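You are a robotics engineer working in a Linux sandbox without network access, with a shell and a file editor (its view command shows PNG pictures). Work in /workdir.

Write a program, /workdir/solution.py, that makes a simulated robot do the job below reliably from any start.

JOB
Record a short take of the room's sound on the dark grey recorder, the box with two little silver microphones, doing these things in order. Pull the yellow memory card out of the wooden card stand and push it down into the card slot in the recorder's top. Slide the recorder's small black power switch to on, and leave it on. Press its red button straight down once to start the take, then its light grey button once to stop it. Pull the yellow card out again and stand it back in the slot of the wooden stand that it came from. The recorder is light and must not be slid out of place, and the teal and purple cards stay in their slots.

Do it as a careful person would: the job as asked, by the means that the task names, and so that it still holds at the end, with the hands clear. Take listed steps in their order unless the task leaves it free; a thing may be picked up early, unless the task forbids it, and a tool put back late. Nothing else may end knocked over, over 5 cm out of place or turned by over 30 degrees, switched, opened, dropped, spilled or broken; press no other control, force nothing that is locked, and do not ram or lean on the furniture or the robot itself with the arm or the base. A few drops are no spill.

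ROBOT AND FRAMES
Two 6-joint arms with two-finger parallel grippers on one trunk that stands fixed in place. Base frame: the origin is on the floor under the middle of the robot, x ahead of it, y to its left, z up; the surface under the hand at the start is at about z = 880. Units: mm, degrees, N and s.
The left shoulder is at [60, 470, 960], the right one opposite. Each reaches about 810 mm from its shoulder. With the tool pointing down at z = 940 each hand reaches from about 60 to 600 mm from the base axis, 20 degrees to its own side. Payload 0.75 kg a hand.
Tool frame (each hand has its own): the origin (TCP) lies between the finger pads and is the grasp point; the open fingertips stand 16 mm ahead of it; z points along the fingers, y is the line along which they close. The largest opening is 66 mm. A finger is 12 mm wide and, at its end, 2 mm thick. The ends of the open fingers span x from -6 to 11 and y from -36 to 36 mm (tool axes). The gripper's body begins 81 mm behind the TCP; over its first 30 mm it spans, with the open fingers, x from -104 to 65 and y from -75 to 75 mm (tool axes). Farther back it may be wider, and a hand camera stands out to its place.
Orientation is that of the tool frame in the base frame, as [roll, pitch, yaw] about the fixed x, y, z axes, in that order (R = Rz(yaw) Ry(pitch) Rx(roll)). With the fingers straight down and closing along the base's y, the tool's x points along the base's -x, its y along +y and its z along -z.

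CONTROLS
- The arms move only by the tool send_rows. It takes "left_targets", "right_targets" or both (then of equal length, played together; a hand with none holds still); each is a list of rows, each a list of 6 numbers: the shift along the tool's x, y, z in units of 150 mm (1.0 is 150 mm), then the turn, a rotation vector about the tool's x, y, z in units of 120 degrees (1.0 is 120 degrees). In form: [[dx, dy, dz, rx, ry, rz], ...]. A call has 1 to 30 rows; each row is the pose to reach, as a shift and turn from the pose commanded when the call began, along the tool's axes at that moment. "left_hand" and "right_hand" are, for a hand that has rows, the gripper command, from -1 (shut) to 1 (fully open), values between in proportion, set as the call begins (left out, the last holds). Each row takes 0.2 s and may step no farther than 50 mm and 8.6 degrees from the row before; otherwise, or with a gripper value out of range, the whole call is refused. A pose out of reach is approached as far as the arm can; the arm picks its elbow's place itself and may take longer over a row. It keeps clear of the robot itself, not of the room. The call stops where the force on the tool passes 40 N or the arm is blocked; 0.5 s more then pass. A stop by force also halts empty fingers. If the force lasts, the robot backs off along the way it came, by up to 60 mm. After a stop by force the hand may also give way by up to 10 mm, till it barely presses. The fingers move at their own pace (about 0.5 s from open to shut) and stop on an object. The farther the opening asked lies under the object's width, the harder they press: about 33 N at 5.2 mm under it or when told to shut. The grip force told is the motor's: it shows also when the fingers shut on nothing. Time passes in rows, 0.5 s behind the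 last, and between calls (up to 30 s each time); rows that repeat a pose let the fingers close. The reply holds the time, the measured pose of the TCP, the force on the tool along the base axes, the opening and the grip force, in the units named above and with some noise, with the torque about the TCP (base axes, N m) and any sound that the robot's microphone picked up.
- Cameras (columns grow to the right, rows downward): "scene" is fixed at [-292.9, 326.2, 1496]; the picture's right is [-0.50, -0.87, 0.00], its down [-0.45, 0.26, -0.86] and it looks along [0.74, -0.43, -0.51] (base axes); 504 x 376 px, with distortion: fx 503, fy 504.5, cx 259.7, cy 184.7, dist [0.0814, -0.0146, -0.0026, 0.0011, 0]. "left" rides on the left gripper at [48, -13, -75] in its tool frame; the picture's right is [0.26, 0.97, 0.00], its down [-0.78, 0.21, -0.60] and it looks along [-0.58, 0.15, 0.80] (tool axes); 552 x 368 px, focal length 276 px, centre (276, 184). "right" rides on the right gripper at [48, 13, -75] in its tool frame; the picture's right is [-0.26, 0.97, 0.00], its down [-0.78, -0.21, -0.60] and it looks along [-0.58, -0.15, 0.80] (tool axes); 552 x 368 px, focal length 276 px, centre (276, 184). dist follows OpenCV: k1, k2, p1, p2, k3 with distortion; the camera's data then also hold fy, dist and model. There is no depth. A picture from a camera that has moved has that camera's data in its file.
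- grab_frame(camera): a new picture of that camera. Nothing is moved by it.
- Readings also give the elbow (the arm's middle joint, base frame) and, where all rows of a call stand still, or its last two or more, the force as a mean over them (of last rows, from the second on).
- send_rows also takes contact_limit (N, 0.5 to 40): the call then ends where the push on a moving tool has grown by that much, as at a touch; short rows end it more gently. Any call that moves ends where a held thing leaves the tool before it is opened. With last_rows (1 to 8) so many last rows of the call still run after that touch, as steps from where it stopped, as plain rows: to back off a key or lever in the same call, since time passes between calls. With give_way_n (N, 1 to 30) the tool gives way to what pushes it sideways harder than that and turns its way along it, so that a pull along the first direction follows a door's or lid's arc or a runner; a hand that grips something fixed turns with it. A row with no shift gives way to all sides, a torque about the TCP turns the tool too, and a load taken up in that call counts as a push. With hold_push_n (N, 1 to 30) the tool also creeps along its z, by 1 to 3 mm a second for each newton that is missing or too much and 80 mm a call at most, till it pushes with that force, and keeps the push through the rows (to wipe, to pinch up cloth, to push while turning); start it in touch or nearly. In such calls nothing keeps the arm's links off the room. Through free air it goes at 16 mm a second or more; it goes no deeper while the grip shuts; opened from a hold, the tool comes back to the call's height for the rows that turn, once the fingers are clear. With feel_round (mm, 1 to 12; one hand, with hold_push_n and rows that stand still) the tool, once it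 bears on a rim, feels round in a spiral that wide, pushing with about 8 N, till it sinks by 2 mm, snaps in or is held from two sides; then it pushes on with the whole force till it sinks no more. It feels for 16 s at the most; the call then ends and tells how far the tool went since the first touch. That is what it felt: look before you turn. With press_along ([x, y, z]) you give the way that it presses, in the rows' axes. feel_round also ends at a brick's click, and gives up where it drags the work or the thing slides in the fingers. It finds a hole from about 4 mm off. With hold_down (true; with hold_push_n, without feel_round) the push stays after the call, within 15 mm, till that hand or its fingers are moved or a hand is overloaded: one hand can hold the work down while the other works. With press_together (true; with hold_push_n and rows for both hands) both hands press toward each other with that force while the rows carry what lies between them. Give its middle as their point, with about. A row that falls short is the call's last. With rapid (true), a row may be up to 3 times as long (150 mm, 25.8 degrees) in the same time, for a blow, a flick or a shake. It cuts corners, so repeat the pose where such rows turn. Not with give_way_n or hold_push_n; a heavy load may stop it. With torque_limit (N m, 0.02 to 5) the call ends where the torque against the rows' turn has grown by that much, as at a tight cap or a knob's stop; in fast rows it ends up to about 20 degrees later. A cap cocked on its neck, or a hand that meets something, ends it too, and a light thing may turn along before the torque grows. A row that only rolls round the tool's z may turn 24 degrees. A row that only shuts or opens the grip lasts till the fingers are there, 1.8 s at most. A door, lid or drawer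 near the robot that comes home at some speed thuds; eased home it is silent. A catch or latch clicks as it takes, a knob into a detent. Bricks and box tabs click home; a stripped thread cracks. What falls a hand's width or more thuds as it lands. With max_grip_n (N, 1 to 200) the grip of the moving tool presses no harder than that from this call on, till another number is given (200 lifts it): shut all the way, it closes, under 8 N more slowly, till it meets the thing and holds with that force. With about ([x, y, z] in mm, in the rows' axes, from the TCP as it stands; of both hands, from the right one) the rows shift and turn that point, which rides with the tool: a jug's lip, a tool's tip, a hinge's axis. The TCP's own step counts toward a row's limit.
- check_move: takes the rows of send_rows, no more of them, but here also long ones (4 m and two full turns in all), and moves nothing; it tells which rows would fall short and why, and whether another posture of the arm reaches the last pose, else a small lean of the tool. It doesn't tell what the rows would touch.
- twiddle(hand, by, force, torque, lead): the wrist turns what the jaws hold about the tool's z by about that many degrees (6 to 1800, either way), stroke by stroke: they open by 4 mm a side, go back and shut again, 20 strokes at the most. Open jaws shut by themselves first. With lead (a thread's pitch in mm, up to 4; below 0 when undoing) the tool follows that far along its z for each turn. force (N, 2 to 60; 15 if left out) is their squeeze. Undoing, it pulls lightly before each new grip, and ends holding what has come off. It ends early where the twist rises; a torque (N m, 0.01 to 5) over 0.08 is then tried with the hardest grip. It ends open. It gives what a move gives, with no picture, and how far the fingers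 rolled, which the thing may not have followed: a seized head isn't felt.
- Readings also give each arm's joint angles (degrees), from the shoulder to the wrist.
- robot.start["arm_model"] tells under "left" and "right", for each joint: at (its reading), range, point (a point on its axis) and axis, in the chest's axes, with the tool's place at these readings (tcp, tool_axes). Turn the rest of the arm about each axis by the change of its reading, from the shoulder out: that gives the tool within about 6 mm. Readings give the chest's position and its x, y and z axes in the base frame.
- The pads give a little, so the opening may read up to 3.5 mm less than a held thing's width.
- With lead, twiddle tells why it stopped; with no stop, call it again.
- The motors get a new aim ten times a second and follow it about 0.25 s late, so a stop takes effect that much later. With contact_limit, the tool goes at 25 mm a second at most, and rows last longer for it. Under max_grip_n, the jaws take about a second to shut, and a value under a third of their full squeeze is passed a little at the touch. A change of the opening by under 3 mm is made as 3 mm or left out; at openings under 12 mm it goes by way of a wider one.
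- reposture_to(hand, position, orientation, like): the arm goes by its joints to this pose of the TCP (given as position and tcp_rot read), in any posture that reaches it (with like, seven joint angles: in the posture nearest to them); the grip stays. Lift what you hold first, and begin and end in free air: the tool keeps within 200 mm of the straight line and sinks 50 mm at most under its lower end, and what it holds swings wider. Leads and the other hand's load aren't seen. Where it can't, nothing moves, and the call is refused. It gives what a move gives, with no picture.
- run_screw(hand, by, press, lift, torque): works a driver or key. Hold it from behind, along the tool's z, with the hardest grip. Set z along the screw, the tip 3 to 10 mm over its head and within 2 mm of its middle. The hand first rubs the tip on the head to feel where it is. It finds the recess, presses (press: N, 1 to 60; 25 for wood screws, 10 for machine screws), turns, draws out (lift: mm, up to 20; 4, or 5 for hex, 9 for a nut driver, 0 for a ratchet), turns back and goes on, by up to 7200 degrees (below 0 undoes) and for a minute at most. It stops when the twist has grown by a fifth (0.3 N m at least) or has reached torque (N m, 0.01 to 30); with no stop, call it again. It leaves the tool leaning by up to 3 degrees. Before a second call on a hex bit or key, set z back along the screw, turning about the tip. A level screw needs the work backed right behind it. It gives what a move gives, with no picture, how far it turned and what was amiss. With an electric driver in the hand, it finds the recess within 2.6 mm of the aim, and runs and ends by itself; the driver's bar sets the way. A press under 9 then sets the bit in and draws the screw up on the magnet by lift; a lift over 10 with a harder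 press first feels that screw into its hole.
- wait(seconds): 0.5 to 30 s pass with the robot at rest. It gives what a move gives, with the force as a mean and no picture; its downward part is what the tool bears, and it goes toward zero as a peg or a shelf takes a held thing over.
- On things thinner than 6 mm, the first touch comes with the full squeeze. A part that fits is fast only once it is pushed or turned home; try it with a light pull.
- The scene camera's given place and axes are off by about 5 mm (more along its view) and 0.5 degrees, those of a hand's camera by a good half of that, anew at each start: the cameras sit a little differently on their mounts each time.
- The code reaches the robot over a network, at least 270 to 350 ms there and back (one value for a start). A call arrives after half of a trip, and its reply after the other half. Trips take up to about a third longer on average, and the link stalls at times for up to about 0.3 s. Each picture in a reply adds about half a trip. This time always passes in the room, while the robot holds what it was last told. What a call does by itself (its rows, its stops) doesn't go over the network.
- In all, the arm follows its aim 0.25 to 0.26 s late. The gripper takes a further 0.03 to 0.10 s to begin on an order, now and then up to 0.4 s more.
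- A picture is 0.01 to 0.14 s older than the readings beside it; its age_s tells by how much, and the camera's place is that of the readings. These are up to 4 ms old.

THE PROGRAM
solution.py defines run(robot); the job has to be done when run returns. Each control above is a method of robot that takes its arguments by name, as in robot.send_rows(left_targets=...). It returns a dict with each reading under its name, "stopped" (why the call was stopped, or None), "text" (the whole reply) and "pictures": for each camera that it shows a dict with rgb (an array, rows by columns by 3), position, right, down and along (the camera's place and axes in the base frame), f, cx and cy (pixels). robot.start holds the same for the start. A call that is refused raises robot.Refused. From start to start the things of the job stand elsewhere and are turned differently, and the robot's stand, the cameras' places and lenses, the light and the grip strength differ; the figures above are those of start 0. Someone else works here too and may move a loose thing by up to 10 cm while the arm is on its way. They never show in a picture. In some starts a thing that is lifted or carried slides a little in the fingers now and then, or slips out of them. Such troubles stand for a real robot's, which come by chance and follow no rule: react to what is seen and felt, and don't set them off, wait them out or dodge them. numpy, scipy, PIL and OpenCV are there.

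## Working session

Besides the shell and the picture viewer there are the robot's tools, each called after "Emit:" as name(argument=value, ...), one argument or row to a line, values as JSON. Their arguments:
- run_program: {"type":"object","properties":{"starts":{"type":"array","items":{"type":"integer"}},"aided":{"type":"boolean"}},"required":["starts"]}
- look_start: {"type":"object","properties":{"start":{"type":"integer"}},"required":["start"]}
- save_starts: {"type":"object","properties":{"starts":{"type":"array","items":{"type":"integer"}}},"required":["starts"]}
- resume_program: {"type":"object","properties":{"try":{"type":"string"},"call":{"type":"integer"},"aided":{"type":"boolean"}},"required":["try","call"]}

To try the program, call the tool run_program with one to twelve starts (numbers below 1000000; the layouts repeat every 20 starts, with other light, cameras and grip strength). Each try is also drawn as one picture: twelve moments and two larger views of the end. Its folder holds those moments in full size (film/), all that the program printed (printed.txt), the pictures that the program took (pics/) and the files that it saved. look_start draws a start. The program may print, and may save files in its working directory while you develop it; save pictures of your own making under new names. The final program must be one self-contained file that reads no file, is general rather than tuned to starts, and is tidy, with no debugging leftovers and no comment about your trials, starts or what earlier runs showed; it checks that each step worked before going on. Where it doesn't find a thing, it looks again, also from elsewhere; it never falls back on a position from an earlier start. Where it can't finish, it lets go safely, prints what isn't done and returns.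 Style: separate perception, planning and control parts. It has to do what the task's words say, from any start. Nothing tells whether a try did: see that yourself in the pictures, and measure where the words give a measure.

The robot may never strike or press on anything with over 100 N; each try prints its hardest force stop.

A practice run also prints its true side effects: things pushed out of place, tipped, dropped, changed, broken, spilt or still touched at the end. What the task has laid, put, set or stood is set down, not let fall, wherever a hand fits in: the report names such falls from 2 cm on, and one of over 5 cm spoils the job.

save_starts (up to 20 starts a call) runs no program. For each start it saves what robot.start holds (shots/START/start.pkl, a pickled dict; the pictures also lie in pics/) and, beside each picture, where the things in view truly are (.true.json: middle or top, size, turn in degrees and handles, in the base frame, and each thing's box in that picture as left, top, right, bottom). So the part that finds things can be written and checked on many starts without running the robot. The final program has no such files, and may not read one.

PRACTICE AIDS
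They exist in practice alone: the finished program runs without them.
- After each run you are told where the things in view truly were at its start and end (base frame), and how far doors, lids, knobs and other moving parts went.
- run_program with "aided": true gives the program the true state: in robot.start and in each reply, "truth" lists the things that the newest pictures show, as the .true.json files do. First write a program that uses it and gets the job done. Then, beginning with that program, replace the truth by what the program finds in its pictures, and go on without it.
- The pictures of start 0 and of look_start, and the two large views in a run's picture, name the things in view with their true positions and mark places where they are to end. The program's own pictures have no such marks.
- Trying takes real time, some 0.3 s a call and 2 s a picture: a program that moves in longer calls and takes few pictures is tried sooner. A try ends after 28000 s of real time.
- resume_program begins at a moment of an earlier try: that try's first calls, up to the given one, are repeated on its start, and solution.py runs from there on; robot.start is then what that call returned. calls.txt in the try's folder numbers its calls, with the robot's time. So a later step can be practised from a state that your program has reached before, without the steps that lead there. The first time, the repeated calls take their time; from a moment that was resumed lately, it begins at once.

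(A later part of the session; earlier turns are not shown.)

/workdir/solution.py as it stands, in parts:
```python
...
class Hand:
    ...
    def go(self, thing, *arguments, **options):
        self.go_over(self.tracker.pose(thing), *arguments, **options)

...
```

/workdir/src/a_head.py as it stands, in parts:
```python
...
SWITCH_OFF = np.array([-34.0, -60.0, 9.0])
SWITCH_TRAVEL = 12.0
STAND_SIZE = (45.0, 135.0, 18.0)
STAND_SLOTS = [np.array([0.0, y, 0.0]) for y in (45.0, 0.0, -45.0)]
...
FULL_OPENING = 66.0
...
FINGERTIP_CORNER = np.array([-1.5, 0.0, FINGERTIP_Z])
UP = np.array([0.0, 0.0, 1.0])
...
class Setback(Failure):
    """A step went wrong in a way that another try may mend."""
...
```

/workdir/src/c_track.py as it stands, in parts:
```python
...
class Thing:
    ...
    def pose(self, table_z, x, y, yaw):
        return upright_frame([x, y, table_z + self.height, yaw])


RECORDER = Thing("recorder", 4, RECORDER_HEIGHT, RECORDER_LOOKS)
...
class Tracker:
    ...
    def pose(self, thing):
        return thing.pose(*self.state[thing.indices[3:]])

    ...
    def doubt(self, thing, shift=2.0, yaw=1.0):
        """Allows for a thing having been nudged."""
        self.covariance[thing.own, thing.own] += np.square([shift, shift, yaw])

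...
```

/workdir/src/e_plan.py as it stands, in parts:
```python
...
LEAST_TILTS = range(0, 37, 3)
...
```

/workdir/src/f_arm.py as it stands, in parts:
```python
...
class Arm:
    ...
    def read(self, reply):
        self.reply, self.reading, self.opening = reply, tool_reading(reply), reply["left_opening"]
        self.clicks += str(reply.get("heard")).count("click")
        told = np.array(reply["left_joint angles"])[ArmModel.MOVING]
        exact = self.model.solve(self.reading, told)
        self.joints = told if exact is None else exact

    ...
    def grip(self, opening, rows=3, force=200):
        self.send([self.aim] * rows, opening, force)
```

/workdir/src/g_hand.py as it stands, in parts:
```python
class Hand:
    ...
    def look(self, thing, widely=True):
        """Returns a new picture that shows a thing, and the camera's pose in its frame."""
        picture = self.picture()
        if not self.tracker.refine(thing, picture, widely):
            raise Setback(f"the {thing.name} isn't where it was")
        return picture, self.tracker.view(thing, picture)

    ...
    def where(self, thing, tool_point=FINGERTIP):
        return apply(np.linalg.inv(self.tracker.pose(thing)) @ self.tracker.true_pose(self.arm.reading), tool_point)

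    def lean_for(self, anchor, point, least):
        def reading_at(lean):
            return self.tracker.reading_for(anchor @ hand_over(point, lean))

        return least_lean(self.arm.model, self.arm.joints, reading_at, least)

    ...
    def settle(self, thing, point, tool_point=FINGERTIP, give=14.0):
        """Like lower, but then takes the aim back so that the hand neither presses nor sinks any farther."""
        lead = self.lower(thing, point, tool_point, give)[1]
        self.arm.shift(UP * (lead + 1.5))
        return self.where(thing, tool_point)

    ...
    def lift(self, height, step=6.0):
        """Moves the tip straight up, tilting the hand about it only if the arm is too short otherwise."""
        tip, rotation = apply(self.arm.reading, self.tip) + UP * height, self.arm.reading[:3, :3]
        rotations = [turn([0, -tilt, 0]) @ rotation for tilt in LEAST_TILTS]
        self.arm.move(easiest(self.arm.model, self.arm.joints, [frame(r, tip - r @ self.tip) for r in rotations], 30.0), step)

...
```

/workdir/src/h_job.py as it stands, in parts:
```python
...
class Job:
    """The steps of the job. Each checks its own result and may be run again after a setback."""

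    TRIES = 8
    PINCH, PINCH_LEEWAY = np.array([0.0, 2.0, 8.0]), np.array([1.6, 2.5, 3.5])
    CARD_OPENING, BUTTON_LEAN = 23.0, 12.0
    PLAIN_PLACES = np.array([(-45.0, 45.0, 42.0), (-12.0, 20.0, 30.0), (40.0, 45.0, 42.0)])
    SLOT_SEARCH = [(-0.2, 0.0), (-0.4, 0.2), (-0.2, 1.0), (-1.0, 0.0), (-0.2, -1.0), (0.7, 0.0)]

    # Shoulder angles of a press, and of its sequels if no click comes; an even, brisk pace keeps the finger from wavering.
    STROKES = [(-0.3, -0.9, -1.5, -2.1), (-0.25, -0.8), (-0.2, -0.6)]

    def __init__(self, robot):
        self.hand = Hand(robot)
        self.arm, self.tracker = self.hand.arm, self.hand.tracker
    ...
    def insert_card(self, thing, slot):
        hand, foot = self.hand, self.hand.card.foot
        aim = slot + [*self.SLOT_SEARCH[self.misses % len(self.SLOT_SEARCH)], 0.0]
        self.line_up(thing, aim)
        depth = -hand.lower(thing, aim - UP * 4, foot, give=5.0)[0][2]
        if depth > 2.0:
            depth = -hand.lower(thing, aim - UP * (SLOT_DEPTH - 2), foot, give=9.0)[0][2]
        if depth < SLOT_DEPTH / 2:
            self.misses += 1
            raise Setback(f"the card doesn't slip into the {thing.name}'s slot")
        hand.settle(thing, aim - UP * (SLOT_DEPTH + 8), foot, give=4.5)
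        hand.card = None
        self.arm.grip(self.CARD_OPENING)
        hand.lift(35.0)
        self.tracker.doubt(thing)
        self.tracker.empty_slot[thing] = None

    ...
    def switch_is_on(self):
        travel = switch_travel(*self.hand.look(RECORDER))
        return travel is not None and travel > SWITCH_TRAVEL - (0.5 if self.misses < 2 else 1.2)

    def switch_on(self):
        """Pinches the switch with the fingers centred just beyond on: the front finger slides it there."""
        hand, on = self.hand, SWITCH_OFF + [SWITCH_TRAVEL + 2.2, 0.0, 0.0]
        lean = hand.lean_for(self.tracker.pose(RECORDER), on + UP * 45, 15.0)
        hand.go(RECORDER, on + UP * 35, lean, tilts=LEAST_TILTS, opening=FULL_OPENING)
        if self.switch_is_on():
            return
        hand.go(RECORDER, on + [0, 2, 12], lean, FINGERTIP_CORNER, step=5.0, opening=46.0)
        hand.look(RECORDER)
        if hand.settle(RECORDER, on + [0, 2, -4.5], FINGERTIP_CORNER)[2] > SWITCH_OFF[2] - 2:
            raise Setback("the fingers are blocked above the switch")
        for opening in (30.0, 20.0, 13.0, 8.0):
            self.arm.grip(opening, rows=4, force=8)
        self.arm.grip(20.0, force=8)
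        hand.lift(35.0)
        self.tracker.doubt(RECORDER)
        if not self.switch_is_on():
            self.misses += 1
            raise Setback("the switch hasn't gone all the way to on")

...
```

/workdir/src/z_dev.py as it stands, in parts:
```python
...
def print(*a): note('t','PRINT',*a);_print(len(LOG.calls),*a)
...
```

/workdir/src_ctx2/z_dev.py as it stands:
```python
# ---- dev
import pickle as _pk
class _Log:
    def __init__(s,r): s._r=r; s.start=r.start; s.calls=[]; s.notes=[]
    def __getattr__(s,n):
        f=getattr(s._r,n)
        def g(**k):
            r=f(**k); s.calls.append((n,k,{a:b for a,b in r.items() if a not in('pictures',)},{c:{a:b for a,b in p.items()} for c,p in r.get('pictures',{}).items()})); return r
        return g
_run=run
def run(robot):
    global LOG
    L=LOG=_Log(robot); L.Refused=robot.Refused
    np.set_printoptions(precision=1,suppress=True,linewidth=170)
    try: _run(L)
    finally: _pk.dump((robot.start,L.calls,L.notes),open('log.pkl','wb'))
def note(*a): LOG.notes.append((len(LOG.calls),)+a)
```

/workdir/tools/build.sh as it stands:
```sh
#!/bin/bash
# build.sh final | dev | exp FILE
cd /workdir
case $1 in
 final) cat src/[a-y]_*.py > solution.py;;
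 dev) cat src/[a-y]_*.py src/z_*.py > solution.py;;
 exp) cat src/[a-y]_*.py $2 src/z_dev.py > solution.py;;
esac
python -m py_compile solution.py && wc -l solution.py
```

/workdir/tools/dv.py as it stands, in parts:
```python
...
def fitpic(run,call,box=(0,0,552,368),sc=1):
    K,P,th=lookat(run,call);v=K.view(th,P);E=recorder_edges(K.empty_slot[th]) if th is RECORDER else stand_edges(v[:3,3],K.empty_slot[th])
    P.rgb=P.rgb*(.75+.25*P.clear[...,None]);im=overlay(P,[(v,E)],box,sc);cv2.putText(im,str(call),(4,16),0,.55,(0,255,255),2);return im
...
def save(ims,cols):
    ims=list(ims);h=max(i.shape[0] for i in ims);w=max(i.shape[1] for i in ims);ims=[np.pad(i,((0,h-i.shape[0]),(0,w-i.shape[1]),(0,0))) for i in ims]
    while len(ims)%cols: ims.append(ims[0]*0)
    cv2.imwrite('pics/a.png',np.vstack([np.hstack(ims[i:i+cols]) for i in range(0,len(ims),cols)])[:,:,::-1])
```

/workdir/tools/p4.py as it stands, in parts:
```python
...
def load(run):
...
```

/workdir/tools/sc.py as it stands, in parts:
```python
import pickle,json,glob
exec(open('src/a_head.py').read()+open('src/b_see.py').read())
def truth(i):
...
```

```bash
cd /workdir && python - <<'E'
p='src/h_job.py';s=open(p).read()
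a=s.index('    def switch_on(self):');b=s.index('        hand.lift(35.0)\n        self.tracker.doubt(RECORDER)')
s=s[:a]+'''    def switch_on(self):
        """Sets the open fingers down round the switch and narrows them till the front one has slid it to on."""
        hand, middle = self.hand, SWITCH_OFF + [SWITCH_TRAVEL + 3.5, 2.0, 0.0]
        lean = hand.lean_for(self.tracker.pose(RECORDER), middle + UP * 45, 15.0)
        hand.go(RECORDER, middle + [-1, -2, 35], lean, tilts=LEAST_TILTS, opening=FULL_OPENING)
        if self.switch_is_on():
            return
        hand.go(RECORDER, middle + UP * 12, lean, FINGERTIP_CORNER, step=5.0, opening=48.0)
        hand.look(RECORDER)
        if hand.settle(RECORDER, middle - UP * 4.5, FINGERTIP_CORNER)[2] > SWITCH_OFF[2] - 2:
            raise Setback("the fingers are blocked above the switch")
        end = SWITCH_OFF[0] + SWITCH_TRAVEL - SWITCH_LENGTH / 2 + self.SWITCH_OVERRUN * (1 + self.misses)
        for short_of_end in (8.0, 3.0, 0.0, 4.0):
            half_opening = hand.where(RECORDER, FINGERTIP_CORNER)[0] - end + short_of_end
            self.arm.grip(np.clip(2 * half_opening, 8.0, 48.0), rows=4, force=8)
'''+s[b:]
s=s.replace("    CARD_OPENING, BUTTON_LEAN = 23.0, 12.0\n","    CARD_OPENING, BUTTON_LEAN, SWITCH_OVERRUN = 23.0, 12.0, 0.6\n")
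open(p,'w').write(s)
p='src/a_head.py';s=open(p).read()
s=s.replace("SWITCH_TRAVEL = 12.0\n","SWITCH_TRAVEL, SWITCH_LENGTH = 12.0, 11.0\n")
open(p,'w').write(s)
E
tools/build.sh dev
```

```text
1294 solution.py
```

Emit:
run_program(
  starts=[4013,4007,4005,55],
  aided=true,
)

```text
start 4013: the program ran to its end; ended at 305 s after 254 calls; force stops 0; side effects: none; picture: runs/048_start4013/film.png
truly, at the start (base frame, mm): memory card middle [462.0, 45.0, 902.0], turned -90.0 degrees; recorder's card slot top [507.0, 125.0, 906.0], turned -90.0 degrees; recorder power switch middle [448.0, 120.0, 923.0], slid to 0.0 (shut 0.0, open 12.0); recorder's red button middle [454.0, 235.0, 920.0], slid to -0.0 (shut 0.0, open 2.0); recorder's grey button middle [454.0, 190.0, 920.0], slid to -0.0 (shut 0.0, open 2.0); card stand's left slot top [462.0, 45.0, 886.0], turned -90.0 degrees; lid middle [380.0, -744.0, 1058.0], turned -68.0 degrees; guitar lead middle [520.0, -459.0, 1152.0]; phones knob middle [416.0, -596.0, 960.0], turned to 60.0 degrees (shut 0.0, open 270.0); effects send knob middle [390.0, -534.0, 957.0], turned to 135.0 degrees (shut 0.0, open 270.0); effects bass knob middle [421.0, -532.0, 961.0], turned to 135.0 degrees (shut 0.0, open 270.0); phantom power switch middle [454.0, -566.0, 964.0], slid to -0.0 (shut 0.0, open 12.0); mixer power switch middle [456.0, -598.0, 964.0], slid to -0.0 (shut 0.0, open 12.0); effects treble knob middle [452.0, -531.0, 966.0], turned to 135.0 degrees (shut 0.0, open 270.0); effects pan knob middle [360.0, -535.0, 951.0], turned to 135.0 degrees (shut 0.0, open 270.0); aux send knob middle [389.0, -503.0, 957.0], turned to 135.0 degrees (shut 0.0, open 270.0)
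truly, at the end (base frame, mm): memory card middle [463.0, 43.0, 902.0], turned -88.0 degrees; recorder's card slot top [509.0, 125.0, 906.0], turned -89.0 degrees; recorder power switch middle [462.0, 120.0, 923.0], slid to 12.0 (shut 0.0, open 12.0); recorder's red button middle [455.0, 234.0, 920.0], slid to -0.0 (shut 0.0, open 2.0); recorder's grey button middle [455.0, 189.0, 920.0], slid to -0.0 (shut 0.0, open 2.0); card stand's left slot top [463.0, 44.0, 886.0], turned -90.0 degrees; lid middle [380.0, -744.0, 1058.0], turned -68.0 degrees; guitar lead middle [520.0, -459.0, 1152.0]; phones knob middle [416.0, -596.0, 960.0], turned to 60.0 degrees (shut 0.0, open 270.0); effects send knob middle [390.0, -534.0, 957.0], turned to 135.0 degrees (shut 0.0, open 270.0); effects bass knob middle [421.0, -532.0, 961.0], turned to 135.0 degrees (shut 0.0, open 270.0); phantom power switch middle [454.0, -566.0, 964.0], slid to -0.0 (shut 0.0, open 12.0); mixer power switch middle [456.0, -598.0, 964.0], slid to -0.0 (shut 0.0, open 12.0); effects treble knob middle [452.0, -531.0, 966.0], turned to 135.0 degrees (shut 0.0, open 270.0); effects pan knob middle [360.0, -535.0, 951.0], turned to 135.0 degrees (shut 0.0, open 270.0); aux send knob middle [389.0, -503.0, 957.0], turned to 135.0 degrees (shut 0.0, open 270.0)
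truly, parts that move: recorder power switch slides from 0 (shut) to 12 (open) mm: 0 at the start, 0 to 12 on the way, 12 at the end; recorder's red button slides from 0 (shut) to 2 (open) mm: -0 at the start, -0 to 2 on the way, -0 at the end; recorder's grey button slides from 0 (shut) to 2 (open) mm: -0 at the start, -0 to 2 on the way, -0 at the end; phones knob turns from 0 (shut) to 270 (open) degrees: 60 at the start, 60 to 60 on the way, 60 at the end; effects send knob turns from 0 (shut) to 270 (open) degrees: 135 at the start, 135 to 135 on the way, 135 at the end; effects bass knob turns from 0 (shut) to 270 (open) degrees: 135 at the start, 135 to 135 on the way, 135 at the end; phantom power switch slides from 0 (shut) to 12 (open) mm: -0 at the start, -0 to -0 on the way, -0 at the end; mixer power switch slides from 0 (shut) to 12 (open) mm: -0 at the start, -0 to -0 on the way, -0 at the end
205 Trying again: the card doesn't slip into the card stand's slot.
253 The take is recorded and the yellow card is back in the stand.

start 4007: the program ran to its end; ended at 288 s after 233 calls; force stops 0; side effects: none; picture: runs/048_start4007/film.png
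truly, at the start (base frame, mm): recorder's card slot top [588.0, 125.0, 906.0], turned -90.0 degrees; recorder power switch middle [529.0, 120.0, 923.0], slid to 0.0 (shut 0.0, open 12.0); recorder's red button middle [535.0, 235.0, 920.0], slid to -0.0 (shut 0.0, open 2.0); recorder's grey button middle [535.0, 190.0, 920.0], slid to -0.0 (shut 0.0, open 2.0); card stand's left slot top [543.0, 45.0, 886.0], turned -90.0 degrees; effects channel fader middle [367.0, -539.0, 939.0], slid to -0.0 (shut 0.0, open 56.0); aux channel fader middle [365.0, -508.0, 939.0], slid to -0.0 (shut 0.0, open 56.0); main fader middle [369.0, -600.0, 939.0], slid to -0.0 (shut 0.0, open 56.0); computer channel fader middle [364.0, -477.0, 939.0], slid to -0.0 (shut 0.0, open 56.0); keys channel fader middle [363.0, -446.0, 939.0], slid to -0.0 (shut 0.0, open 56.0); guitar channel fader middle [361.0, -415.0, 939.0], slid to -0.0 (shut 0.0, open 56.0); effects pan knob middle [460.0, -535.0, 951.0], turned to 135.0 degrees (shut 0.0, open 270.0); aux pan knob middle [458.0, -504.0, 951.0], turned to 135.0 degrees (shut 0.0, open 270.0); computer pan knob middle [457.0, -473.0, 951.0], turned to 135.0 degrees (shut 0.0, open 270.0); microphone channel fader middle [360.0, -384.0, 939.0], slid to -0.0 (shut 0.0, open 56.0); effects send knob middle [490.0, -534.0, 957.0], turned to 135.0 degrees (shut 0.0, open 270.0)
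truly, at the end (base frame, mm): memory card middle [543.0, 47.0, 902.0], turned -89.0 degrees; recorder's card slot top [589.0, 125.0, 906.0], turned -90.0 degrees; recorder power switch middle [542.0, 120.0, 923.0], slid to 12.0 (shut 0.0, open 12.0); recorder's red button middle [536.0, 235.0, 920.0], slid to -0.0 (shut 0.0, open 2.0); recorder's grey button middle [536.0, 190.0, 920.0], slid to -0.0 (shut 0.0, open 2.0); card stand's left slot top [543.0, 46.0, 886.0], turned -90.0 degrees; effects channel fader middle [367.0, -539.0, 939.0], slid to -0.0 (shut 0.0, open 56.0); aux channel fader middle [365.0, -508.0, 939.0], slid to -0.0 (shut 0.0, open 56.0); main fader middle [369.0, -600.0, 939.0], slid to -0.0 (shut 0.0, open 56.0); computer channel fader middle [364.0, -477.0, 939.0], slid to -0.0 (shut 0.0, open 56.0); keys channel fader middle [363.0, -446.0, 939.0], slid to -0.0 (shut 0.0, open 56.0); guitar channel fader middle [361.0, -415.0, 939.0], slid to -0.0 (shut 0.0, open 56.0); effects pan knob middle [460.0, -535.0, 951.0], turned to 135.0 degrees (shut 0.0, open 270.0); aux pan knob middle [458.0, -504.0, 951.0], turned to 135.0 degrees (shut 0.0, open 270.0); computer pan knob middle [457.0, -473.0, 951.0], turned to 135.0 degrees (shut 0.0, open 270.0); microphone channel fader middle [360.0, -384.0, 939.0], slid to -0.0 (shut 0.0, open 56.0)
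truly, parts that move: recorder power switch slides from 0 (shut) to 12 (open) mm: 0 at the start, 0 to 12 on the way, 12 at the end; recorder's red button slides from 0 (shut) to 2 (open) mm: -0 at the start, -0 to 2 on the way, -0 at the end; recorder's grey button slides from 0 (shut) to 2 (open) mm: -0 at the start, -0 to 2 on the way, -0 at the end; effects channel fader slides from 0 (shut) to 56 (open) mm: -0 at the start, -0 to -0 on the way, -0 at the end; aux channel fader slides from 0 (shut) to 56 (open) mm: -0 at the start, -0 to -0 on the way, -0 at the end; main fader slides from 0 (shut) to 56 (open) mm: -0 at the start, -0 to -0 on the way, -0 at the end; computer channel fader slides from 0 (shut) to 56 (open) mm: -0 at the start, -0 to -0 on the way, -0 at the end; keys channel fader slides from 0 (shut) to 56 (open) mm: -0 at the start, -0 to -0 on the way, -0 at the end
232 The take is recorded and the yellow card is back in the stand.

start 4005: the program ran to its end; ended at 273 s after 234 calls; force stops 0; side effects: none; picture: runs/048_start4005/film.png
truly, at the start (base frame, mm): memory card middle [359.0, 45.0, 902.0], turned -90.0 degrees; recorder's card slot top [404.0, 125.0, 906.0], turned -90.0 degrees; recorder power switch middle [345.0, 120.0, 923.0], slid to 0.0 (shut 0.0, open 12.0); recorder's red button middle [351.0, 235.0, 920.0], slid to -0.0 (shut 0.0, open 2.0); recorder's grey button middle [351.0, 190.0, 920.0], slid to -0.0 (shut 0.0, open 2.0); card stand's left slot top [359.0, 45.0, 886.0], turned -90.0 degrees; effects channel fader middle [367.0, -539.0, 939.0], slid to -0.0 (shut 0.0, open 56.0); aux channel fader middle [365.0, -508.0, 939.0], slid to -0.0 (shut 0.0, open 56.0); main fader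 middle [369.0, -600.0, 939.0], slid to -0.0 (shut 0.0, open 56.0); computer channel fader middle [364.0, -477.0, 939.0], slid to -0.0 (shut 0.0, open 56.0); keys channel fader middle [363.0, -446.0, 939.0], slid to -0.0 (shut 0.0, open 56.0); guitar channel fader middle [361.0, -415.0, 939.0], slid to -0.0 (shut 0.0, open 56.0); effects pan knob middle [460.0, -535.0, 951.0], turned to 135.0 degrees (shut 0.0, open 270.0); aux pan knob middle [458.0, -504.0, 951.0], turned to 135.0 degrees (shut 0.0, open 270.0); computer pan knob middle [457.0, -473.0, 951.0], turned to 135.0 degrees (shut 0.0, open 270.0); microphone channel fader middle [360.0, -384.0, 939.0], slid to -0.0 (shut 0.0, open 56.0)
truly, at the end (base frame, mm): memory card middle [359.0, 44.0, 902.0], turned -90.0 degrees; recorder's card slot top [405.0, 125.0, 906.0], turned -90.0 degrees; recorder power switch middle [358.0, 119.0, 923.0], slid to 12.0 (shut 0.0, open 12.0); recorder's red button middle [351.0, 234.0, 920.0], slid to -0.0 (shut 0.0, open 2.0); recorder's grey button middle [351.0, 189.0, 920.0], slid to -0.0 (shut 0.0, open 2.0); card stand's left slot top [359.0, 45.0, 886.0], turned -90.0 degrees; desk recorder middle [404.0, 180.0, 899.0], turned -90.0 degrees; effects channel fader middle [367.0, -539.0, 939.0], slid to -0.0 (shut 0.0, open 56.0); aux channel fader middle [365.0, -508.0, 939.0], slid to -0.0 (shut 0.0, open 56.0); main fader middle [369.0, -600.0, 939.0], slid to -0.0 (shut 0.0, open 56.0); computer channel fader middle [364.0, -477.0, 939.0], slid to -0.0 (shut 0.0, open 56.0); keys channel fader middle [363.0, -446.0, 939.0], slid to -0.0 (shut 0.0, open 56.0); guitar channel fader middle [361.0, -415.0, 939.0], slid to -0.0 (shut 0.0, open 56.0); effects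 pan knob middle [460.0, -535.0, 951.0], turned to 135.0 degrees (shut 0.0, open 270.0); aux pan knob middle [458.0, -504.0, 951.0], turned to 135.0 degrees (shut 0.0, open 270.0); computer pan knob middle [457.0, -473.0, 951.0], turned to 135.0 degrees (shut 0.0, open 270.0)
truly, parts that move: recorder power switch slides from 0 (shut) to 12 (open) mm: 0 at the start, 0 to 12 on the way, 12 at the end; recorder's red button slides from 0 (shut) to 2 (open) mm: -0 at the start, -0 to 2 on the way, -0 at the end; recorder's grey button slides from 0 (shut) to 2 (open) mm: -0 at the start, -0 to 2 on the way, -0 at the end; effects channel fader slides from 0 (shut) to 56 (open) mm: -0 at the start, -0 to -0 on the way, -0 at the end; aux channel fader slides from 0 (shut) to 56 (open) mm: -0 at the start, -0 to -0 on the way, -0 at the end; main fader slides from 0 (shut) to 56 (open) mm: -0 at the start, -0 to -0 on the way, -0 at the end; computer channel fader slides from 0 (shut) to 56 (open) mm: -0 at the start, -0 to -0 on the way, -0 at the end; keys channel fader slides from 0 (shut) to 56 (open) mm: -0 at the start, -0 to -0 on the way, -0 at the end
233 The take is recorded and the yellow card is back in the stand.

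start 55: the program ran to its end; ended at 263 s after 231 calls; force stops 0; side effects: none; picture: runs/048_start55/film.png
truly, at the start (base frame, mm): memory card middle [487.0, 95.0, 902.0], turned -90.0 degrees; recorder's card slot top [532.0, 175.0, 906.0], turned -90.0 degrees; recorder power switch middle [473.0, 170.0, 923.0], slid to 0.0 (shut 0.0, open 12.0); recorder's red button middle [479.0, 285.0, 920.0], slid to -0.0 (shut 0.0, open 2.0); recorder's grey button middle [479.0, 240.0, 920.0], slid to -0.0 (shut 0.0, open 2.0); card stand's left slot top [487.0, 95.0, 886.0], turned -90.0 degrees; aux channel fader middle [265.0, -458.0, 939.0], slid to -0.0 (shut 0.0, open 56.0); effects channel fader middle [267.0, -489.0, 939.0], slid to -0.0 (shut 0.0, open 56.0); aux pan knob middle [358.0, -454.0, 951.0], turned to 135.0 degrees (shut 0.0, open 270.0); effects pan knob middle [360.0, -485.0, 951.0], turned to 135.0 degrees (shut 0.0, open 270.0); computer channel fader middle [264.0, -427.0, 939.0], slid to -0.0 (shut 0.0, open 56.0); computer pan knob middle [357.0, -423.0, 951.0], turned to 135.0 degrees (shut 0.0, open 270.0); aux send knob middle [389.0, -453.0, 957.0], turned to 135.0 degrees (shut 0.0, open 270.0); effects send knob middle [390.0, -484.0, 957.0], turned to 135.0 degrees (shut 0.0, open 270.0); keys channel fader middle [263.0, -396.0, 939.0], slid to -0.0 (shut 0.0, open 56.0); computer send knob middle [387.0, -422.0, 957.0], turned to 135.0 degrees (shut 0.0, open 270.0)
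truly, at the end (base frame, mm): memory card middle [486.0, 94.0, 902.0], turned -89.0 degrees; recorder's card slot top [533.0, 175.0, 906.0], turned -90.0 degrees; recorder power switch middle [486.0, 170.0, 923.0], slid to 12.0 (shut 0.0, open 12.0); recorder's red button middle [479.0, 285.0, 920.0], slid to -0.0 (shut 0.0, open 2.0); recorder's grey button middle [480.0, 240.0, 920.0], slid to -0.0 (shut 0.0, open 2.0); card stand's left slot top [485.0, 95.0, 886.0], turned -89.0 degrees; aux channel fader middle [265.0, -458.0, 939.0], slid to -0.0 (shut 0.0, open 56.0); effects channel fader middle [267.0, -489.0, 939.0], slid to -0.0 (shut 0.0, open 56.0); aux pan knob middle [358.0, -454.0, 951.0], turned to 135.0 degrees (shut 0.0, open 270.0); effects pan knob middle [360.0, -485.0, 951.0], turned to 135.0 degrees (shut 0.0, open 270.0); computer channel fader middle [264.0, -427.0, 939.0], slid to -0.0 (shut 0.0, open 56.0); computer pan knob middle [357.0, -423.0, 951.0], turned to 135.0 degrees (shut 0.0, open 270.0); aux send knob middle [389.0, -453.0, 957.0], turned to 135.0 degrees (shut 0.0, open 270.0); effects send knob middle [390.0, -484.0, 957.0], turned to 135.0 degrees (shut 0.0, open 270.0); keys channel fader middle [263.0, -396.0, 939.0], slid to -0.0 (shut 0.0, open 56.0); main fader middle [269.0, -550.0, 939.0], slid to -0.0 (shut 0.0, open 56.0)
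truly, parts that move: recorder power switch slides from 0 (shut) to 12 (open) mm: 0 at the start, 0 to 12 on the way, 12 at the end; recorder's red button slides from 0 (shut) to 2 (open) mm: -0 at the start, -0 to 2 on the way, -0 at the end; recorder's grey button slides from 0 (shut) to 2 (open) mm: -0 at the start, -0 to 2 on the way, -0 at the end; aux channel fader slides from 0 (shut) to 56 (open) mm: -0 at the start, -0 to -0 on the way, -0 at the end; effects channel fader slides from 0 (shut) to 56 (open) mm: -0 at the start, -0 to -0 on the way, -0 at the end; aux pan knob turns from 0 (shut) to 270 (open) degrees: 135 at the start, 135 to 135 on the way, 135 at the end; effects pan knob turns from 0 (shut) to 270 (open) degrees: 135 at the start, 135 to 135 on the way, 135 at the end; computer channel fader slides from 0 (shut) to 56 (open) mm: -0 at the start, -0 to -0 on the way, -0 at the end
230 The take is recorded and the yellow card is back in the stand.
```

```bash
cd /workdir; python - <<'E'
exec(open('tools/dv.py').read())
ims=[]
for f in sorted(glob.glob('runs/048*/log.pkl')):
    run=f.split('/')[1];R=s,c,n=pickle.load(open(f,'rb'));print(run,np.round(s['left_position']))
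    k=0
    for x in n:
        if x[1]=='t' and x[2] in('spot','refine','calib') and k<8: k+=1;print('  ',x[0],x[2:7])
    L=[x[0] for x in n if x[1]=='look' and not x[6] and x[7]];ims.append(fitpic(R,L[0]))
    I=[i for i,x in enumerate(c) if x[1].get('max_grip_n')==8]
    def tr(i):
        T={t['name']:t for t in c[i][2].get('truth',[])};w=T.get('recorder power switch');return None if w is None else (w['now'],round(w['centre'][0]-w['now'],1))
    print('  ',[(c[i][2].get('left_opening'),c[i][2].get('left_gripper_force'),tr(i)) for i in range(I[0]-1,I[3]+2)])
save(ims,2)
E
```

```text
048_start4005 [ 312.  279. 1154.]
   0 ('calib', 0.66, [47.4, -10.6, -70.7])
   3 ('calib', 0.77, [47.4, -10.6, -70.7])
   6 ('calib', 0.86, [47.4, -10.7, -70.7])
   6 ('spot', 'reco', 1.149999976158142, [384.0, 179.0, 0.0])
   6 ('spot', 'card', 0.9900000095367432, [357.0, -1.0, -10.0])
   6 ('spot', 'reco', 1.149999976158142, [384.0, 179.0, 0.0])
   6 ('spot', 'card', 0.9900000095367432, [357.0, -1.0, -10.0])
   8 ('calib', 0.98, [47.3, -10.7, -70.7])
   [(48.0, 0.0, (0.0, 345.0)), (33.2, 0.1, (5.2, 344.8)), (22.4, 0.0, (10.2, 344.8)), (16.7, 0.5, (12.0, 346.0)), (23.7, 0.0, (12.0, 346.0)), (23.7, 0.1, (12.0, 346.0))]
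048_start4007 [ 362.  279. 1093.]
   0 ('calib', 0.9, [51.4, -15.9, -79.8])
   3 ('calib', 1.0, [51.4, -16.0, -79.8])
   6 ('spot', 'reco', 1.0800000429153442, [564.0, 185.0, 0.0])
   6 ('spot', 'card', 0.8999999761581421, [543.0, -7.0, 0.0])
   6 ('spot', 'reco', 1.0800000429153442, [564.0, 185.0, 0.0])
   6 ('spot', 'card', 0.8999999761581421, [543.0, -7.0, 0.0])
   8 ('spot', 'reco', 0.6299999952316284, [560.0, 184.0, 0.0])
   8 ('refine', 'reco', 'main', True, (359, 360, 1.0))
   [(48.0, 0.1, (0.0, 529.0)), (32.8, 0.0, (4.2, 528.8)), (21.1, 0.3, (10.5, 528.5)), (14.8, 0.0, (12.0, 530.0)), (23.0, 0.1, (12.0, 530.0)), (23.0, 0.0, (12.0, 530.0))]
048_start4013 [ 426.  404. 1093.]
   0 ('calib', 0.79, [47.6, -13.9, -75.6])
   3 ('calib', 0.98, [47.6, -13.9, -75.7])
   6 ('spot', 'reco', 0.8500000238418579, [489.0, 176.0, 0.0])
   6 ('spot', 'card', 0.7599999904632568, [459.0, -1.0, 0.0])
   6 ('spot', 'reco', 0.8500000238418579, [489.0, 176.0, 0.0])
   6 ('spot', 'card', 0.7599999904632568, [459.0, -1.0, 0.0])
   8 ('spot', 'reco', 0.6600000262260437, [485.0, 181.0, 0.0])
   8 ('refine', 'reco', 'main', True, (359, 362, 0.99))
   [(48.1, 0.0, (0.0, 448.0)), (31.0, 0.0, (4.2, 447.8)), (18.1, 0.0, (10.1, 447.9)), (12.2, 0.3, (12.0, 449.0)), (20.1, 0.0, (12.0, 449.0)), (20.1, 0.1, (12.0, 449.0))]
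048_start55 [ 397.  335. 1093.]
   0 ('calib', 0.71, [41.2, -12.5, -69.1])
   3 ('calib', 0.99, [41.3, -12.6, -68.9])
   6 ('spot', 'reco', 0.8799999952316284, [504.0, 236.0, 10.0])
   6 ('spot', 'card', 0.800000011920929, [462.0, 59.0, 0.0])
   6 ('spot', 'reco', 0.8799999952316284, [504.0, 236.0, 10.0])
   6 ('spot', 'card', 0.800000011920929, [462.0, 59.0, 0.0])
   8 ('spot', 'reco', 0.6000000238418579, [506.0, 229.0, 0.0])
   8 ('refine', 'reco', 'main', True, (332, 339, 0.96))
   [(47.8, 0.0, (0.0, 473.0)), (31.8, 0.0, (4.9, 473.1)), (23.3, 0.1, (9.0, 473.0)), (14.5, 0.7, (12.0, 474.0)), (22.6, 0.1, (12.0, 474.0)), (22.6, 0.2, (12.0, 474.0))]
```

View /workdir/pics/a.png

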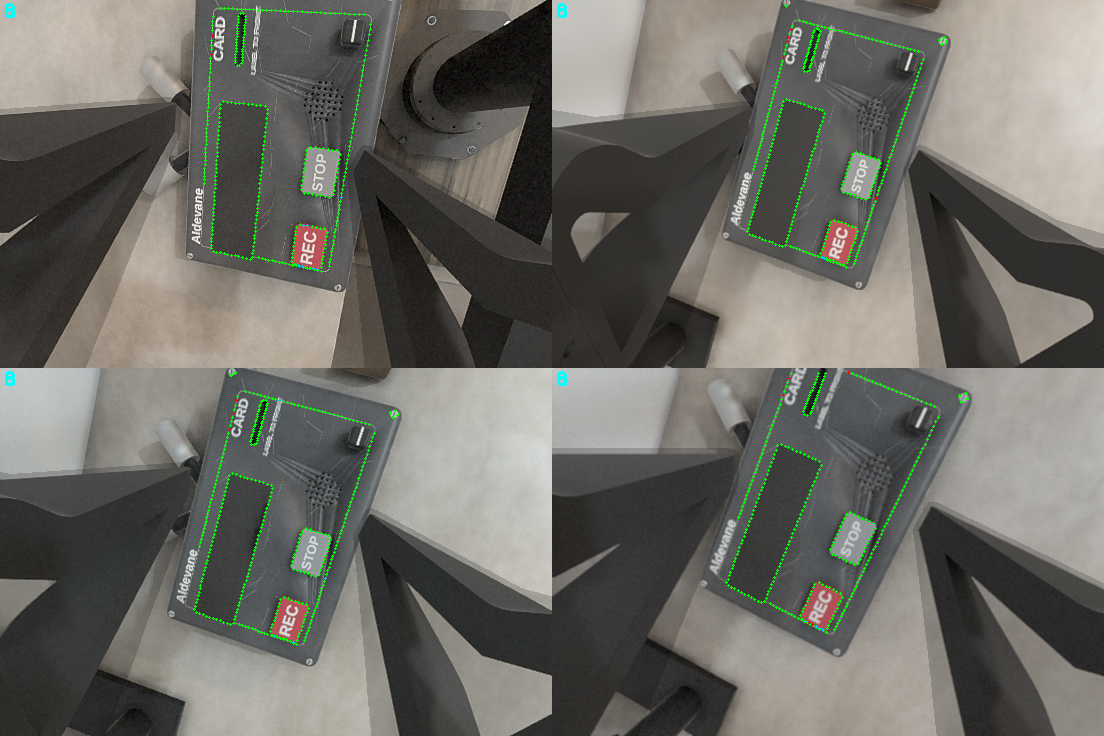

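```bash
cd /workdir && tools/build.sh final && cp solution.py tools/final_v5.py
```

```text
1250 solution.py
```

Emit:
run_program(
  starts=[5002,5004,5007,5010,5011,5013,5014,5015,5016,5017,5018,5019],
)

```text
start 5002: the program ran to its end; ended at 276 s after 248 calls; force stops 0; side effects: none; picture: runs/049_start5002/film.png
truly, at the start (base frame, mm): memory card middle [276.0, 45.0, 902.0], turned -90.0 degrees; recorder's card slot top [321.0, 125.0, 906.0], turned -90.0 degrees; recorder power switch middle [262.0, 120.0, 923.0], slid to 0.0 (shut 0.0, open 12.0); recorder's red button middle [268.0, 235.0, 920.0], slid to -0.0 (shut 0.0, open 2.0); recorder's grey button middle [268.0, 190.0, 920.0], slid to -0.0 (shut 0.0, open 2.0); card stand's left slot top [276.0, 45.0, 886.0], turned -90.0 degrees; lid middle [380.0, -744.0, 1058.0], turned -68.0 degrees; guitar lead middle [520.0, -459.0, 1152.0]; phones knob middle [416.0, -596.0, 960.0], turned to 60.0 degrees (shut 0.0, open 270.0); effects send knob middle [390.0, -534.0, 957.0], turned to 135.0 degrees (shut 0.0, open 270.0); effects bass knob middle [421.0, -532.0, 961.0], turned to 135.0 degrees (shut 0.0, open 270.0); mixer power switch middle [456.0, -598.0, 964.0], slid to -0.0 (shut 0.0, open 12.0); phantom power switch middle [454.0, -566.0, 964.0], slid to -0.0 (shut 0.0, open 12.0); effects treble knob middle [452.0, -531.0, 966.0], turned to 135.0 degrees (shut 0.0, open 270.0); effects pan knob middle [360.0, -535.0, 951.0], turned to 135.0 degrees (shut 0.0, open 270.0); aux send knob middle [389.0, -503.0, 957.0], turned to 135.0 degrees (shut 0.0, open 270.0)
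truly, at the end (base frame, mm): memory card middle [276.0, 45.0, 902.0], turned -87.0 degrees; recorder's card slot top [321.0, 125.0, 906.0], turned -90.0 degrees; recorder power switch middle [274.0, 120.0, 923.0], slid to 12.0 (shut 0.0, open 12.0); recorder's red button middle [268.0, 235.0, 920.0], slid to -0.0 (shut 0.0, open 2.0); recorder's grey button middle [268.0, 190.0, 920.0], slid to -0.0 (shut 0.0, open 2.0); card stand's left slot top [276.0, 46.0, 886.0], turned -90.0 degrees; desk recorder middle [320.0, 180.0, 899.0], turned -90.0 degrees; lid middle [380.0, -744.0, 1058.0], turned -68.0 degrees; guitar lead middle [520.0, -459.0, 1152.0]; phones knob middle [416.0, -596.0, 960.0], turned to 60.0 degrees (shut 0.0, open 270.0); effects send knob middle [390.0, -534.0, 957.0], turned to 135.0 degrees (shut 0.0, open 270.0); effects bass knob middle [421.0, -532.0, 961.0], turned to 135.0 degrees (shut 0.0, open 270.0); mixer power switch middle [456.0, -598.0, 964.0], slid to -0.0 (shut 0.0, open 12.0); phantom power switch middle [454.0, -566.0, 964.0], slid to -0.0 (shut 0.0, open 12.0); effects treble knob middle [452.0, -531.0, 966.0], turned to 135.0 degrees (shut 0.0, open 270.0); effects pan knob middle [360.0, -535.0, 951.0], turned to 135.0 degrees (shut 0.0, open 270.0)
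truly, parts that move: recorder power switch slides from 0 (shut) to 12 (open) mm: 0 at the start, 0 to 12 on the way, 12 at the end; recorder's red button slides from 0 (shut) to 2 (open) mm: -0 at the start, -0 to 2 on the way, -0 at the end; recorder's grey button slides from 0 (shut) to 2 (open) mm: -0 at the start, -0 to 2 on the way, -0 at the end; phones knob turns from 0 (shut) to 270 (open) degrees: 60 at the start, 60 to 60 on the way, 60 at the end; effects send knob turns from 0 (shut) to 270 (open) degrees: 135 at the start, 135 to 135 on the way, 135 at the end; effects bass knob turns from 0 (shut) to 270 (open) degrees: 135 at the start, 135 to 135 on the way, 135 at the end; mixer power switch slides from 0 (shut) to 12 (open) mm: -0 at the start, -0 to -0 on the way, -0 at the end; phantom power switch slides from 0 (shut) to 12 (open) mm: -0 at the start, -0 to -0 on the way, -0 at the end
The take is recorded and the yellow card is back in the stand.

start 5004: the program ran to its end; ended at 290 s after 243 calls; force stops 0; side effects: none; picture: runs/049_start5004/film.png
truly, at the start (base frame, mm): recorder's card slot top [521.0, 125.0, 906.0], turned -90.0 degrees; recorder power switch middle [462.0, 120.0, 923.0], slid to 0.0 (shut 0.0, open 12.0); recorder's red button middle [468.0, 235.0, 920.0], slid to -0.0 (shut 0.0, open 2.0); recorder's grey button middle [468.0, 190.0, 920.0], slid to -0.0 (shut 0.0, open 2.0); card stand's left slot top [476.0, 45.0, 886.0], turned -90.0 degrees; effects channel fader middle [367.0, -539.0, 939.0], slid to -0.0 (shut 0.0, open 56.0); aux channel fader middle [365.0, -508.0, 939.0], slid to -0.0 (shut 0.0, open 56.0); main fader middle [369.0, -600.0, 939.0], slid to -0.0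 (shut 0.0, open 56.0); computer channel fader middle [364.0, -477.0, 939.0], slid to -0.0 (shut 0.0, open 56.0); keys channel fader middle [363.0, -446.0, 939.0], slid to -0.0 (shut 0.0, open 56.0); guitar channel fader middle [361.0, -415.0, 939.0], slid to -0.0 (shut 0.0, open 56.0); effects pan knob middle [460.0, -535.0, 951.0], turned to 135.0 degrees (shut 0.0, open 270.0); aux pan knob middle [458.0, -504.0, 951.0], turned to 135.0 degrees (shut 0.0, open 270.0); desk recorder middle [520.0, 180.0, 899.0], turned -90.0 degrees; computer pan knob middle [457.0, -473.0, 951.0], turned to 135.0 degrees (shut 0.0, open 270.0); microphone channel fader middle [360.0, -384.0, 939.0], slid to -0.0 (shut 0.0, open 56.0)
truly, at the end (base frame, mm): memory card middle [476.0, 45.0, 902.0], turned -90.0 degrees; recorder's card slot top [521.0, 126.0, 906.0], turned -90.0 degrees; recorder power switch middle [474.0, 121.0, 923.0], slid to 12.0 (shut 0.0, open 12.0); recorder's red button middle [468.0, 236.0, 920.0], slid to -0.0 (shut 0.0, open 2.0); recorder's grey button middle [468.0, 191.0, 920.0], slid to -0.0 (shut 0.0, open 2.0); card stand's left slot top [476.0, 45.0, 886.0], turned -90.0 degrees; effects channel fader middle [367.0, -539.0, 939.0], slid to -0.0 (shut 0.0, open 56.0); aux channel fader middle [365.0, -508.0, 939.0], slid to -0.0 (shut 0.0, open 56.0); main fader middle [369.0, -600.0, 939.0], slid to -0.0 (shut 0.0, open 56.0); computer channel fader middle [364.0, -477.0, 939.0], slid to -0.0 (shut 0.0, open 56.0); keys channel fader middle [363.0, -446.0, 939.0], slid to -0.0 (shut 0.0, open 56.0); desk recorder middle [520.0, 181.0, 899.0], turned -90.0 degrees; guitar channel fader middle [361.0, -415.0, 939.0], slid to -0.0 (shut 0.0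, open 56.0); effects pan knob middle [460.0, -535.0, 951.0], turned to 135.0 degrees (shut 0.0, open 270.0); aux pan knob middle [458.0, -504.0, 951.0], turned to 135.0 degrees (shut 0.0, open 270.0); computer pan knob middle [457.0, -473.0, 951.0], turned to 135.0 degrees (shut 0.0, open 270.0)
truly, parts that move: recorder power switch slides from 0 (shut) to 12 (open) mm: 0 at the start, 0 to 12 on the way, 12 at the end; recorder's red button slides from 0 (shut) to 2 (open) mm: -0 at the start, -0 to 2 on the way, -0 at the end; recorder's grey button slides from 0 (shut) to 2 (open) mm: -0 at the start, -0 to 2 on the way, -0 at the end; effects channel fader slides from 0 (shut) to 56 (open) mm: -0 at the start, -0 to -0 on the way, -0 at the end; aux channel fader slides from 0 (shut) to 56 (open) mm: -0 at the start, -0 to -0 on the way, -0 at the end; main fader slides from 0 (shut) to 56 (open) mm: -0 at the start, -0 to -0 on the way, -0 at the end; computer channel fader slides from 0 (shut) to 56 (open) mm: -0 at the start, -0 to -0 on the way, -0 at the end; keys channel fader slides from 0 (shut) to 56 (open) mm: -0 at the start, -0 to -0 on the way, -0 at the end
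The take is recorded and the yellow card is back in the stand.

start 5007: the program ran to its end; ended at 342 s after 276 calls; force stops 0; side effects: none; picture: runs/049_start5007/film.png
truly, at the start (base frame, mm): memory card middle [543.0, 45.0, 902.0], turned -90.0 degrees; recorder's card slot top [588.0, 125.0, 906.0], turned -90.0 degrees; recorder power switch middle [529.0, 120.0, 923.0], slid to 0.0 (shut 0.0, open 12.0); recorder's red button middle [535.0, 235.0, 920.0], slid to -0.0 (shut 0.0, open 2.0); recorder's grey button middle [535.0, 190.0, 920.0], slid to -0.0 (shut 0.0, open 2.0); card stand's left slot top [543.0, 45.0, 886.0], turned -90.0 degrees; effects channel fader middle [367.0, -539.0, 939.0], slid to -0.0 (shut 0.0, open 56.0); aux channel fader middle [365.0, -508.0, 939.0], slid to -0.0 (shut 0.0, open 56.0); main fader middle [369.0, -600.0, 939.0], slid to -0.0 (shut 0.0, open 56.0); computer channel fader middle [364.0, -477.0, 939.0], slid to -0.0 (shut 0.0, open 56.0); keys channel fader middle [363.0, -446.0, 939.0], slid to -0.0 (shut 0.0, open 56.0); guitar channel fader middle [361.0, -415.0, 939.0], slid to -0.0 (shut 0.0, open 56.0); effects pan knob middle [460.0, -535.0, 951.0], turned to 135.0 degrees (shut 0.0, open 270.0); aux pan knob middle [458.0, -504.0, 951.0], turned to 135.0 degrees (shut 0.0, open 270.0); computer pan knob middle [457.0, -473.0, 951.0], turned to 135.0 degrees (shut 0.0, open 270.0); microphone channel fader middle [360.0, -384.0, 939.0], slid to -0.0 (shut 0.0, open 56.0)
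truly, at the end (base frame, mm): memory card middle [543.0, 45.0, 902.0], turned -88.0 degrees; recorder's card slot top [588.0, 125.0, 906.0], turned -90.0 degrees; recorder power switch middle [541.0, 120.0, 923.0], slid to 12.0 (shut 0.0, open 12.0); recorder's red button middle [535.0, 235.0, 920.0], slid to -0.0 (shut 0.0, open 2.0); recorder's grey button middle [535.0, 190.0, 920.0], slid to -0.0 (shut 0.0, open 2.0); card stand's left slot top [543.0, 45.0, 886.0], turned -90.0 degrees; effects channel fader middle [367.0, -539.0, 939.0], slid to -0.0 (shut 0.0, open 56.0); aux channel fader middle [365.0, -508.0, 939.0], slid to -0.0 (shut 0.0, open 56.0); main fader middle [369.0, -600.0, 939.0], slid to -0.0 (shut 0.0, open 56.0); computer channel fader middle [364.0, -477.0, 939.0], slid to -0.0 (shut 0.0, open 56.0); keys channel fader middle [363.0, -446.0, 939.0], slid to -0.0 (shut 0.0, open 56.0); guitar channel fader middle [361.0, -415.0, 939.0], slid to -0.0 (shut 0.0, open 56.0); effects pan knob middle [460.0, -535.0, 951.0], turned to 135.0 degrees (shut 0.0, open 270.0); aux pan knob middle [458.0, -504.0, 951.0], turned to 135.0 degrees (shut 0.0, open 270.0); computer pan knob middle [457.0, -473.0, 951.0], turned to 135.0 degrees (shut 0.0, open 270.0); microphone channel fader middle [360.0, -384.0, 939.0], slid to -0.0 (shut 0.0, open 56.0)
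truly, parts that move: recorder power switch slides from 0 (shut) to 12 (open) mm: 0 at the start, 0 to 12 on the way, 12 at the end; recorder's red button slides from 0 (shut) to 2 (open) mm: -0 at the start, -0 to 2 on the way, -0 at the end; recorder's grey button slides from 0 (shut) to 2 (open) mm: -0 at the start, -0 to 2 on the way, -0 at the end; effects channel fader slides from 0 (shut) to 56 (open) mm: -0 at the start, -0 to -0 on the way, -0 at the end; aux channel fader slides from 0 (shut) to 56 (open) mm: -0 at the start, -0 to -0 on the way, -0 at the end; main fader slides from 0 (shut) to 56 (open) mm: -0 at the start, -0 to -0 on the way, -0 at the end; computer channel fader slides from 0 (shut) to 56 (open) mm: -0 at the start, -0 to -0 on the way, -0 at the end; keys channel fader slides from 0 (shut) to 56 (open) mm: -0 at the start, -0 to -0 on the way, -0 at the end
Trying again: the card doesn't slip into the card stand's slot.
The take is recorded and the yellow card is back in the stand.

start 5010: the program ran to its end; ended at 259 s after 216 calls; force stops 0; side effects: none; picture: runs/049_start5010/film.png
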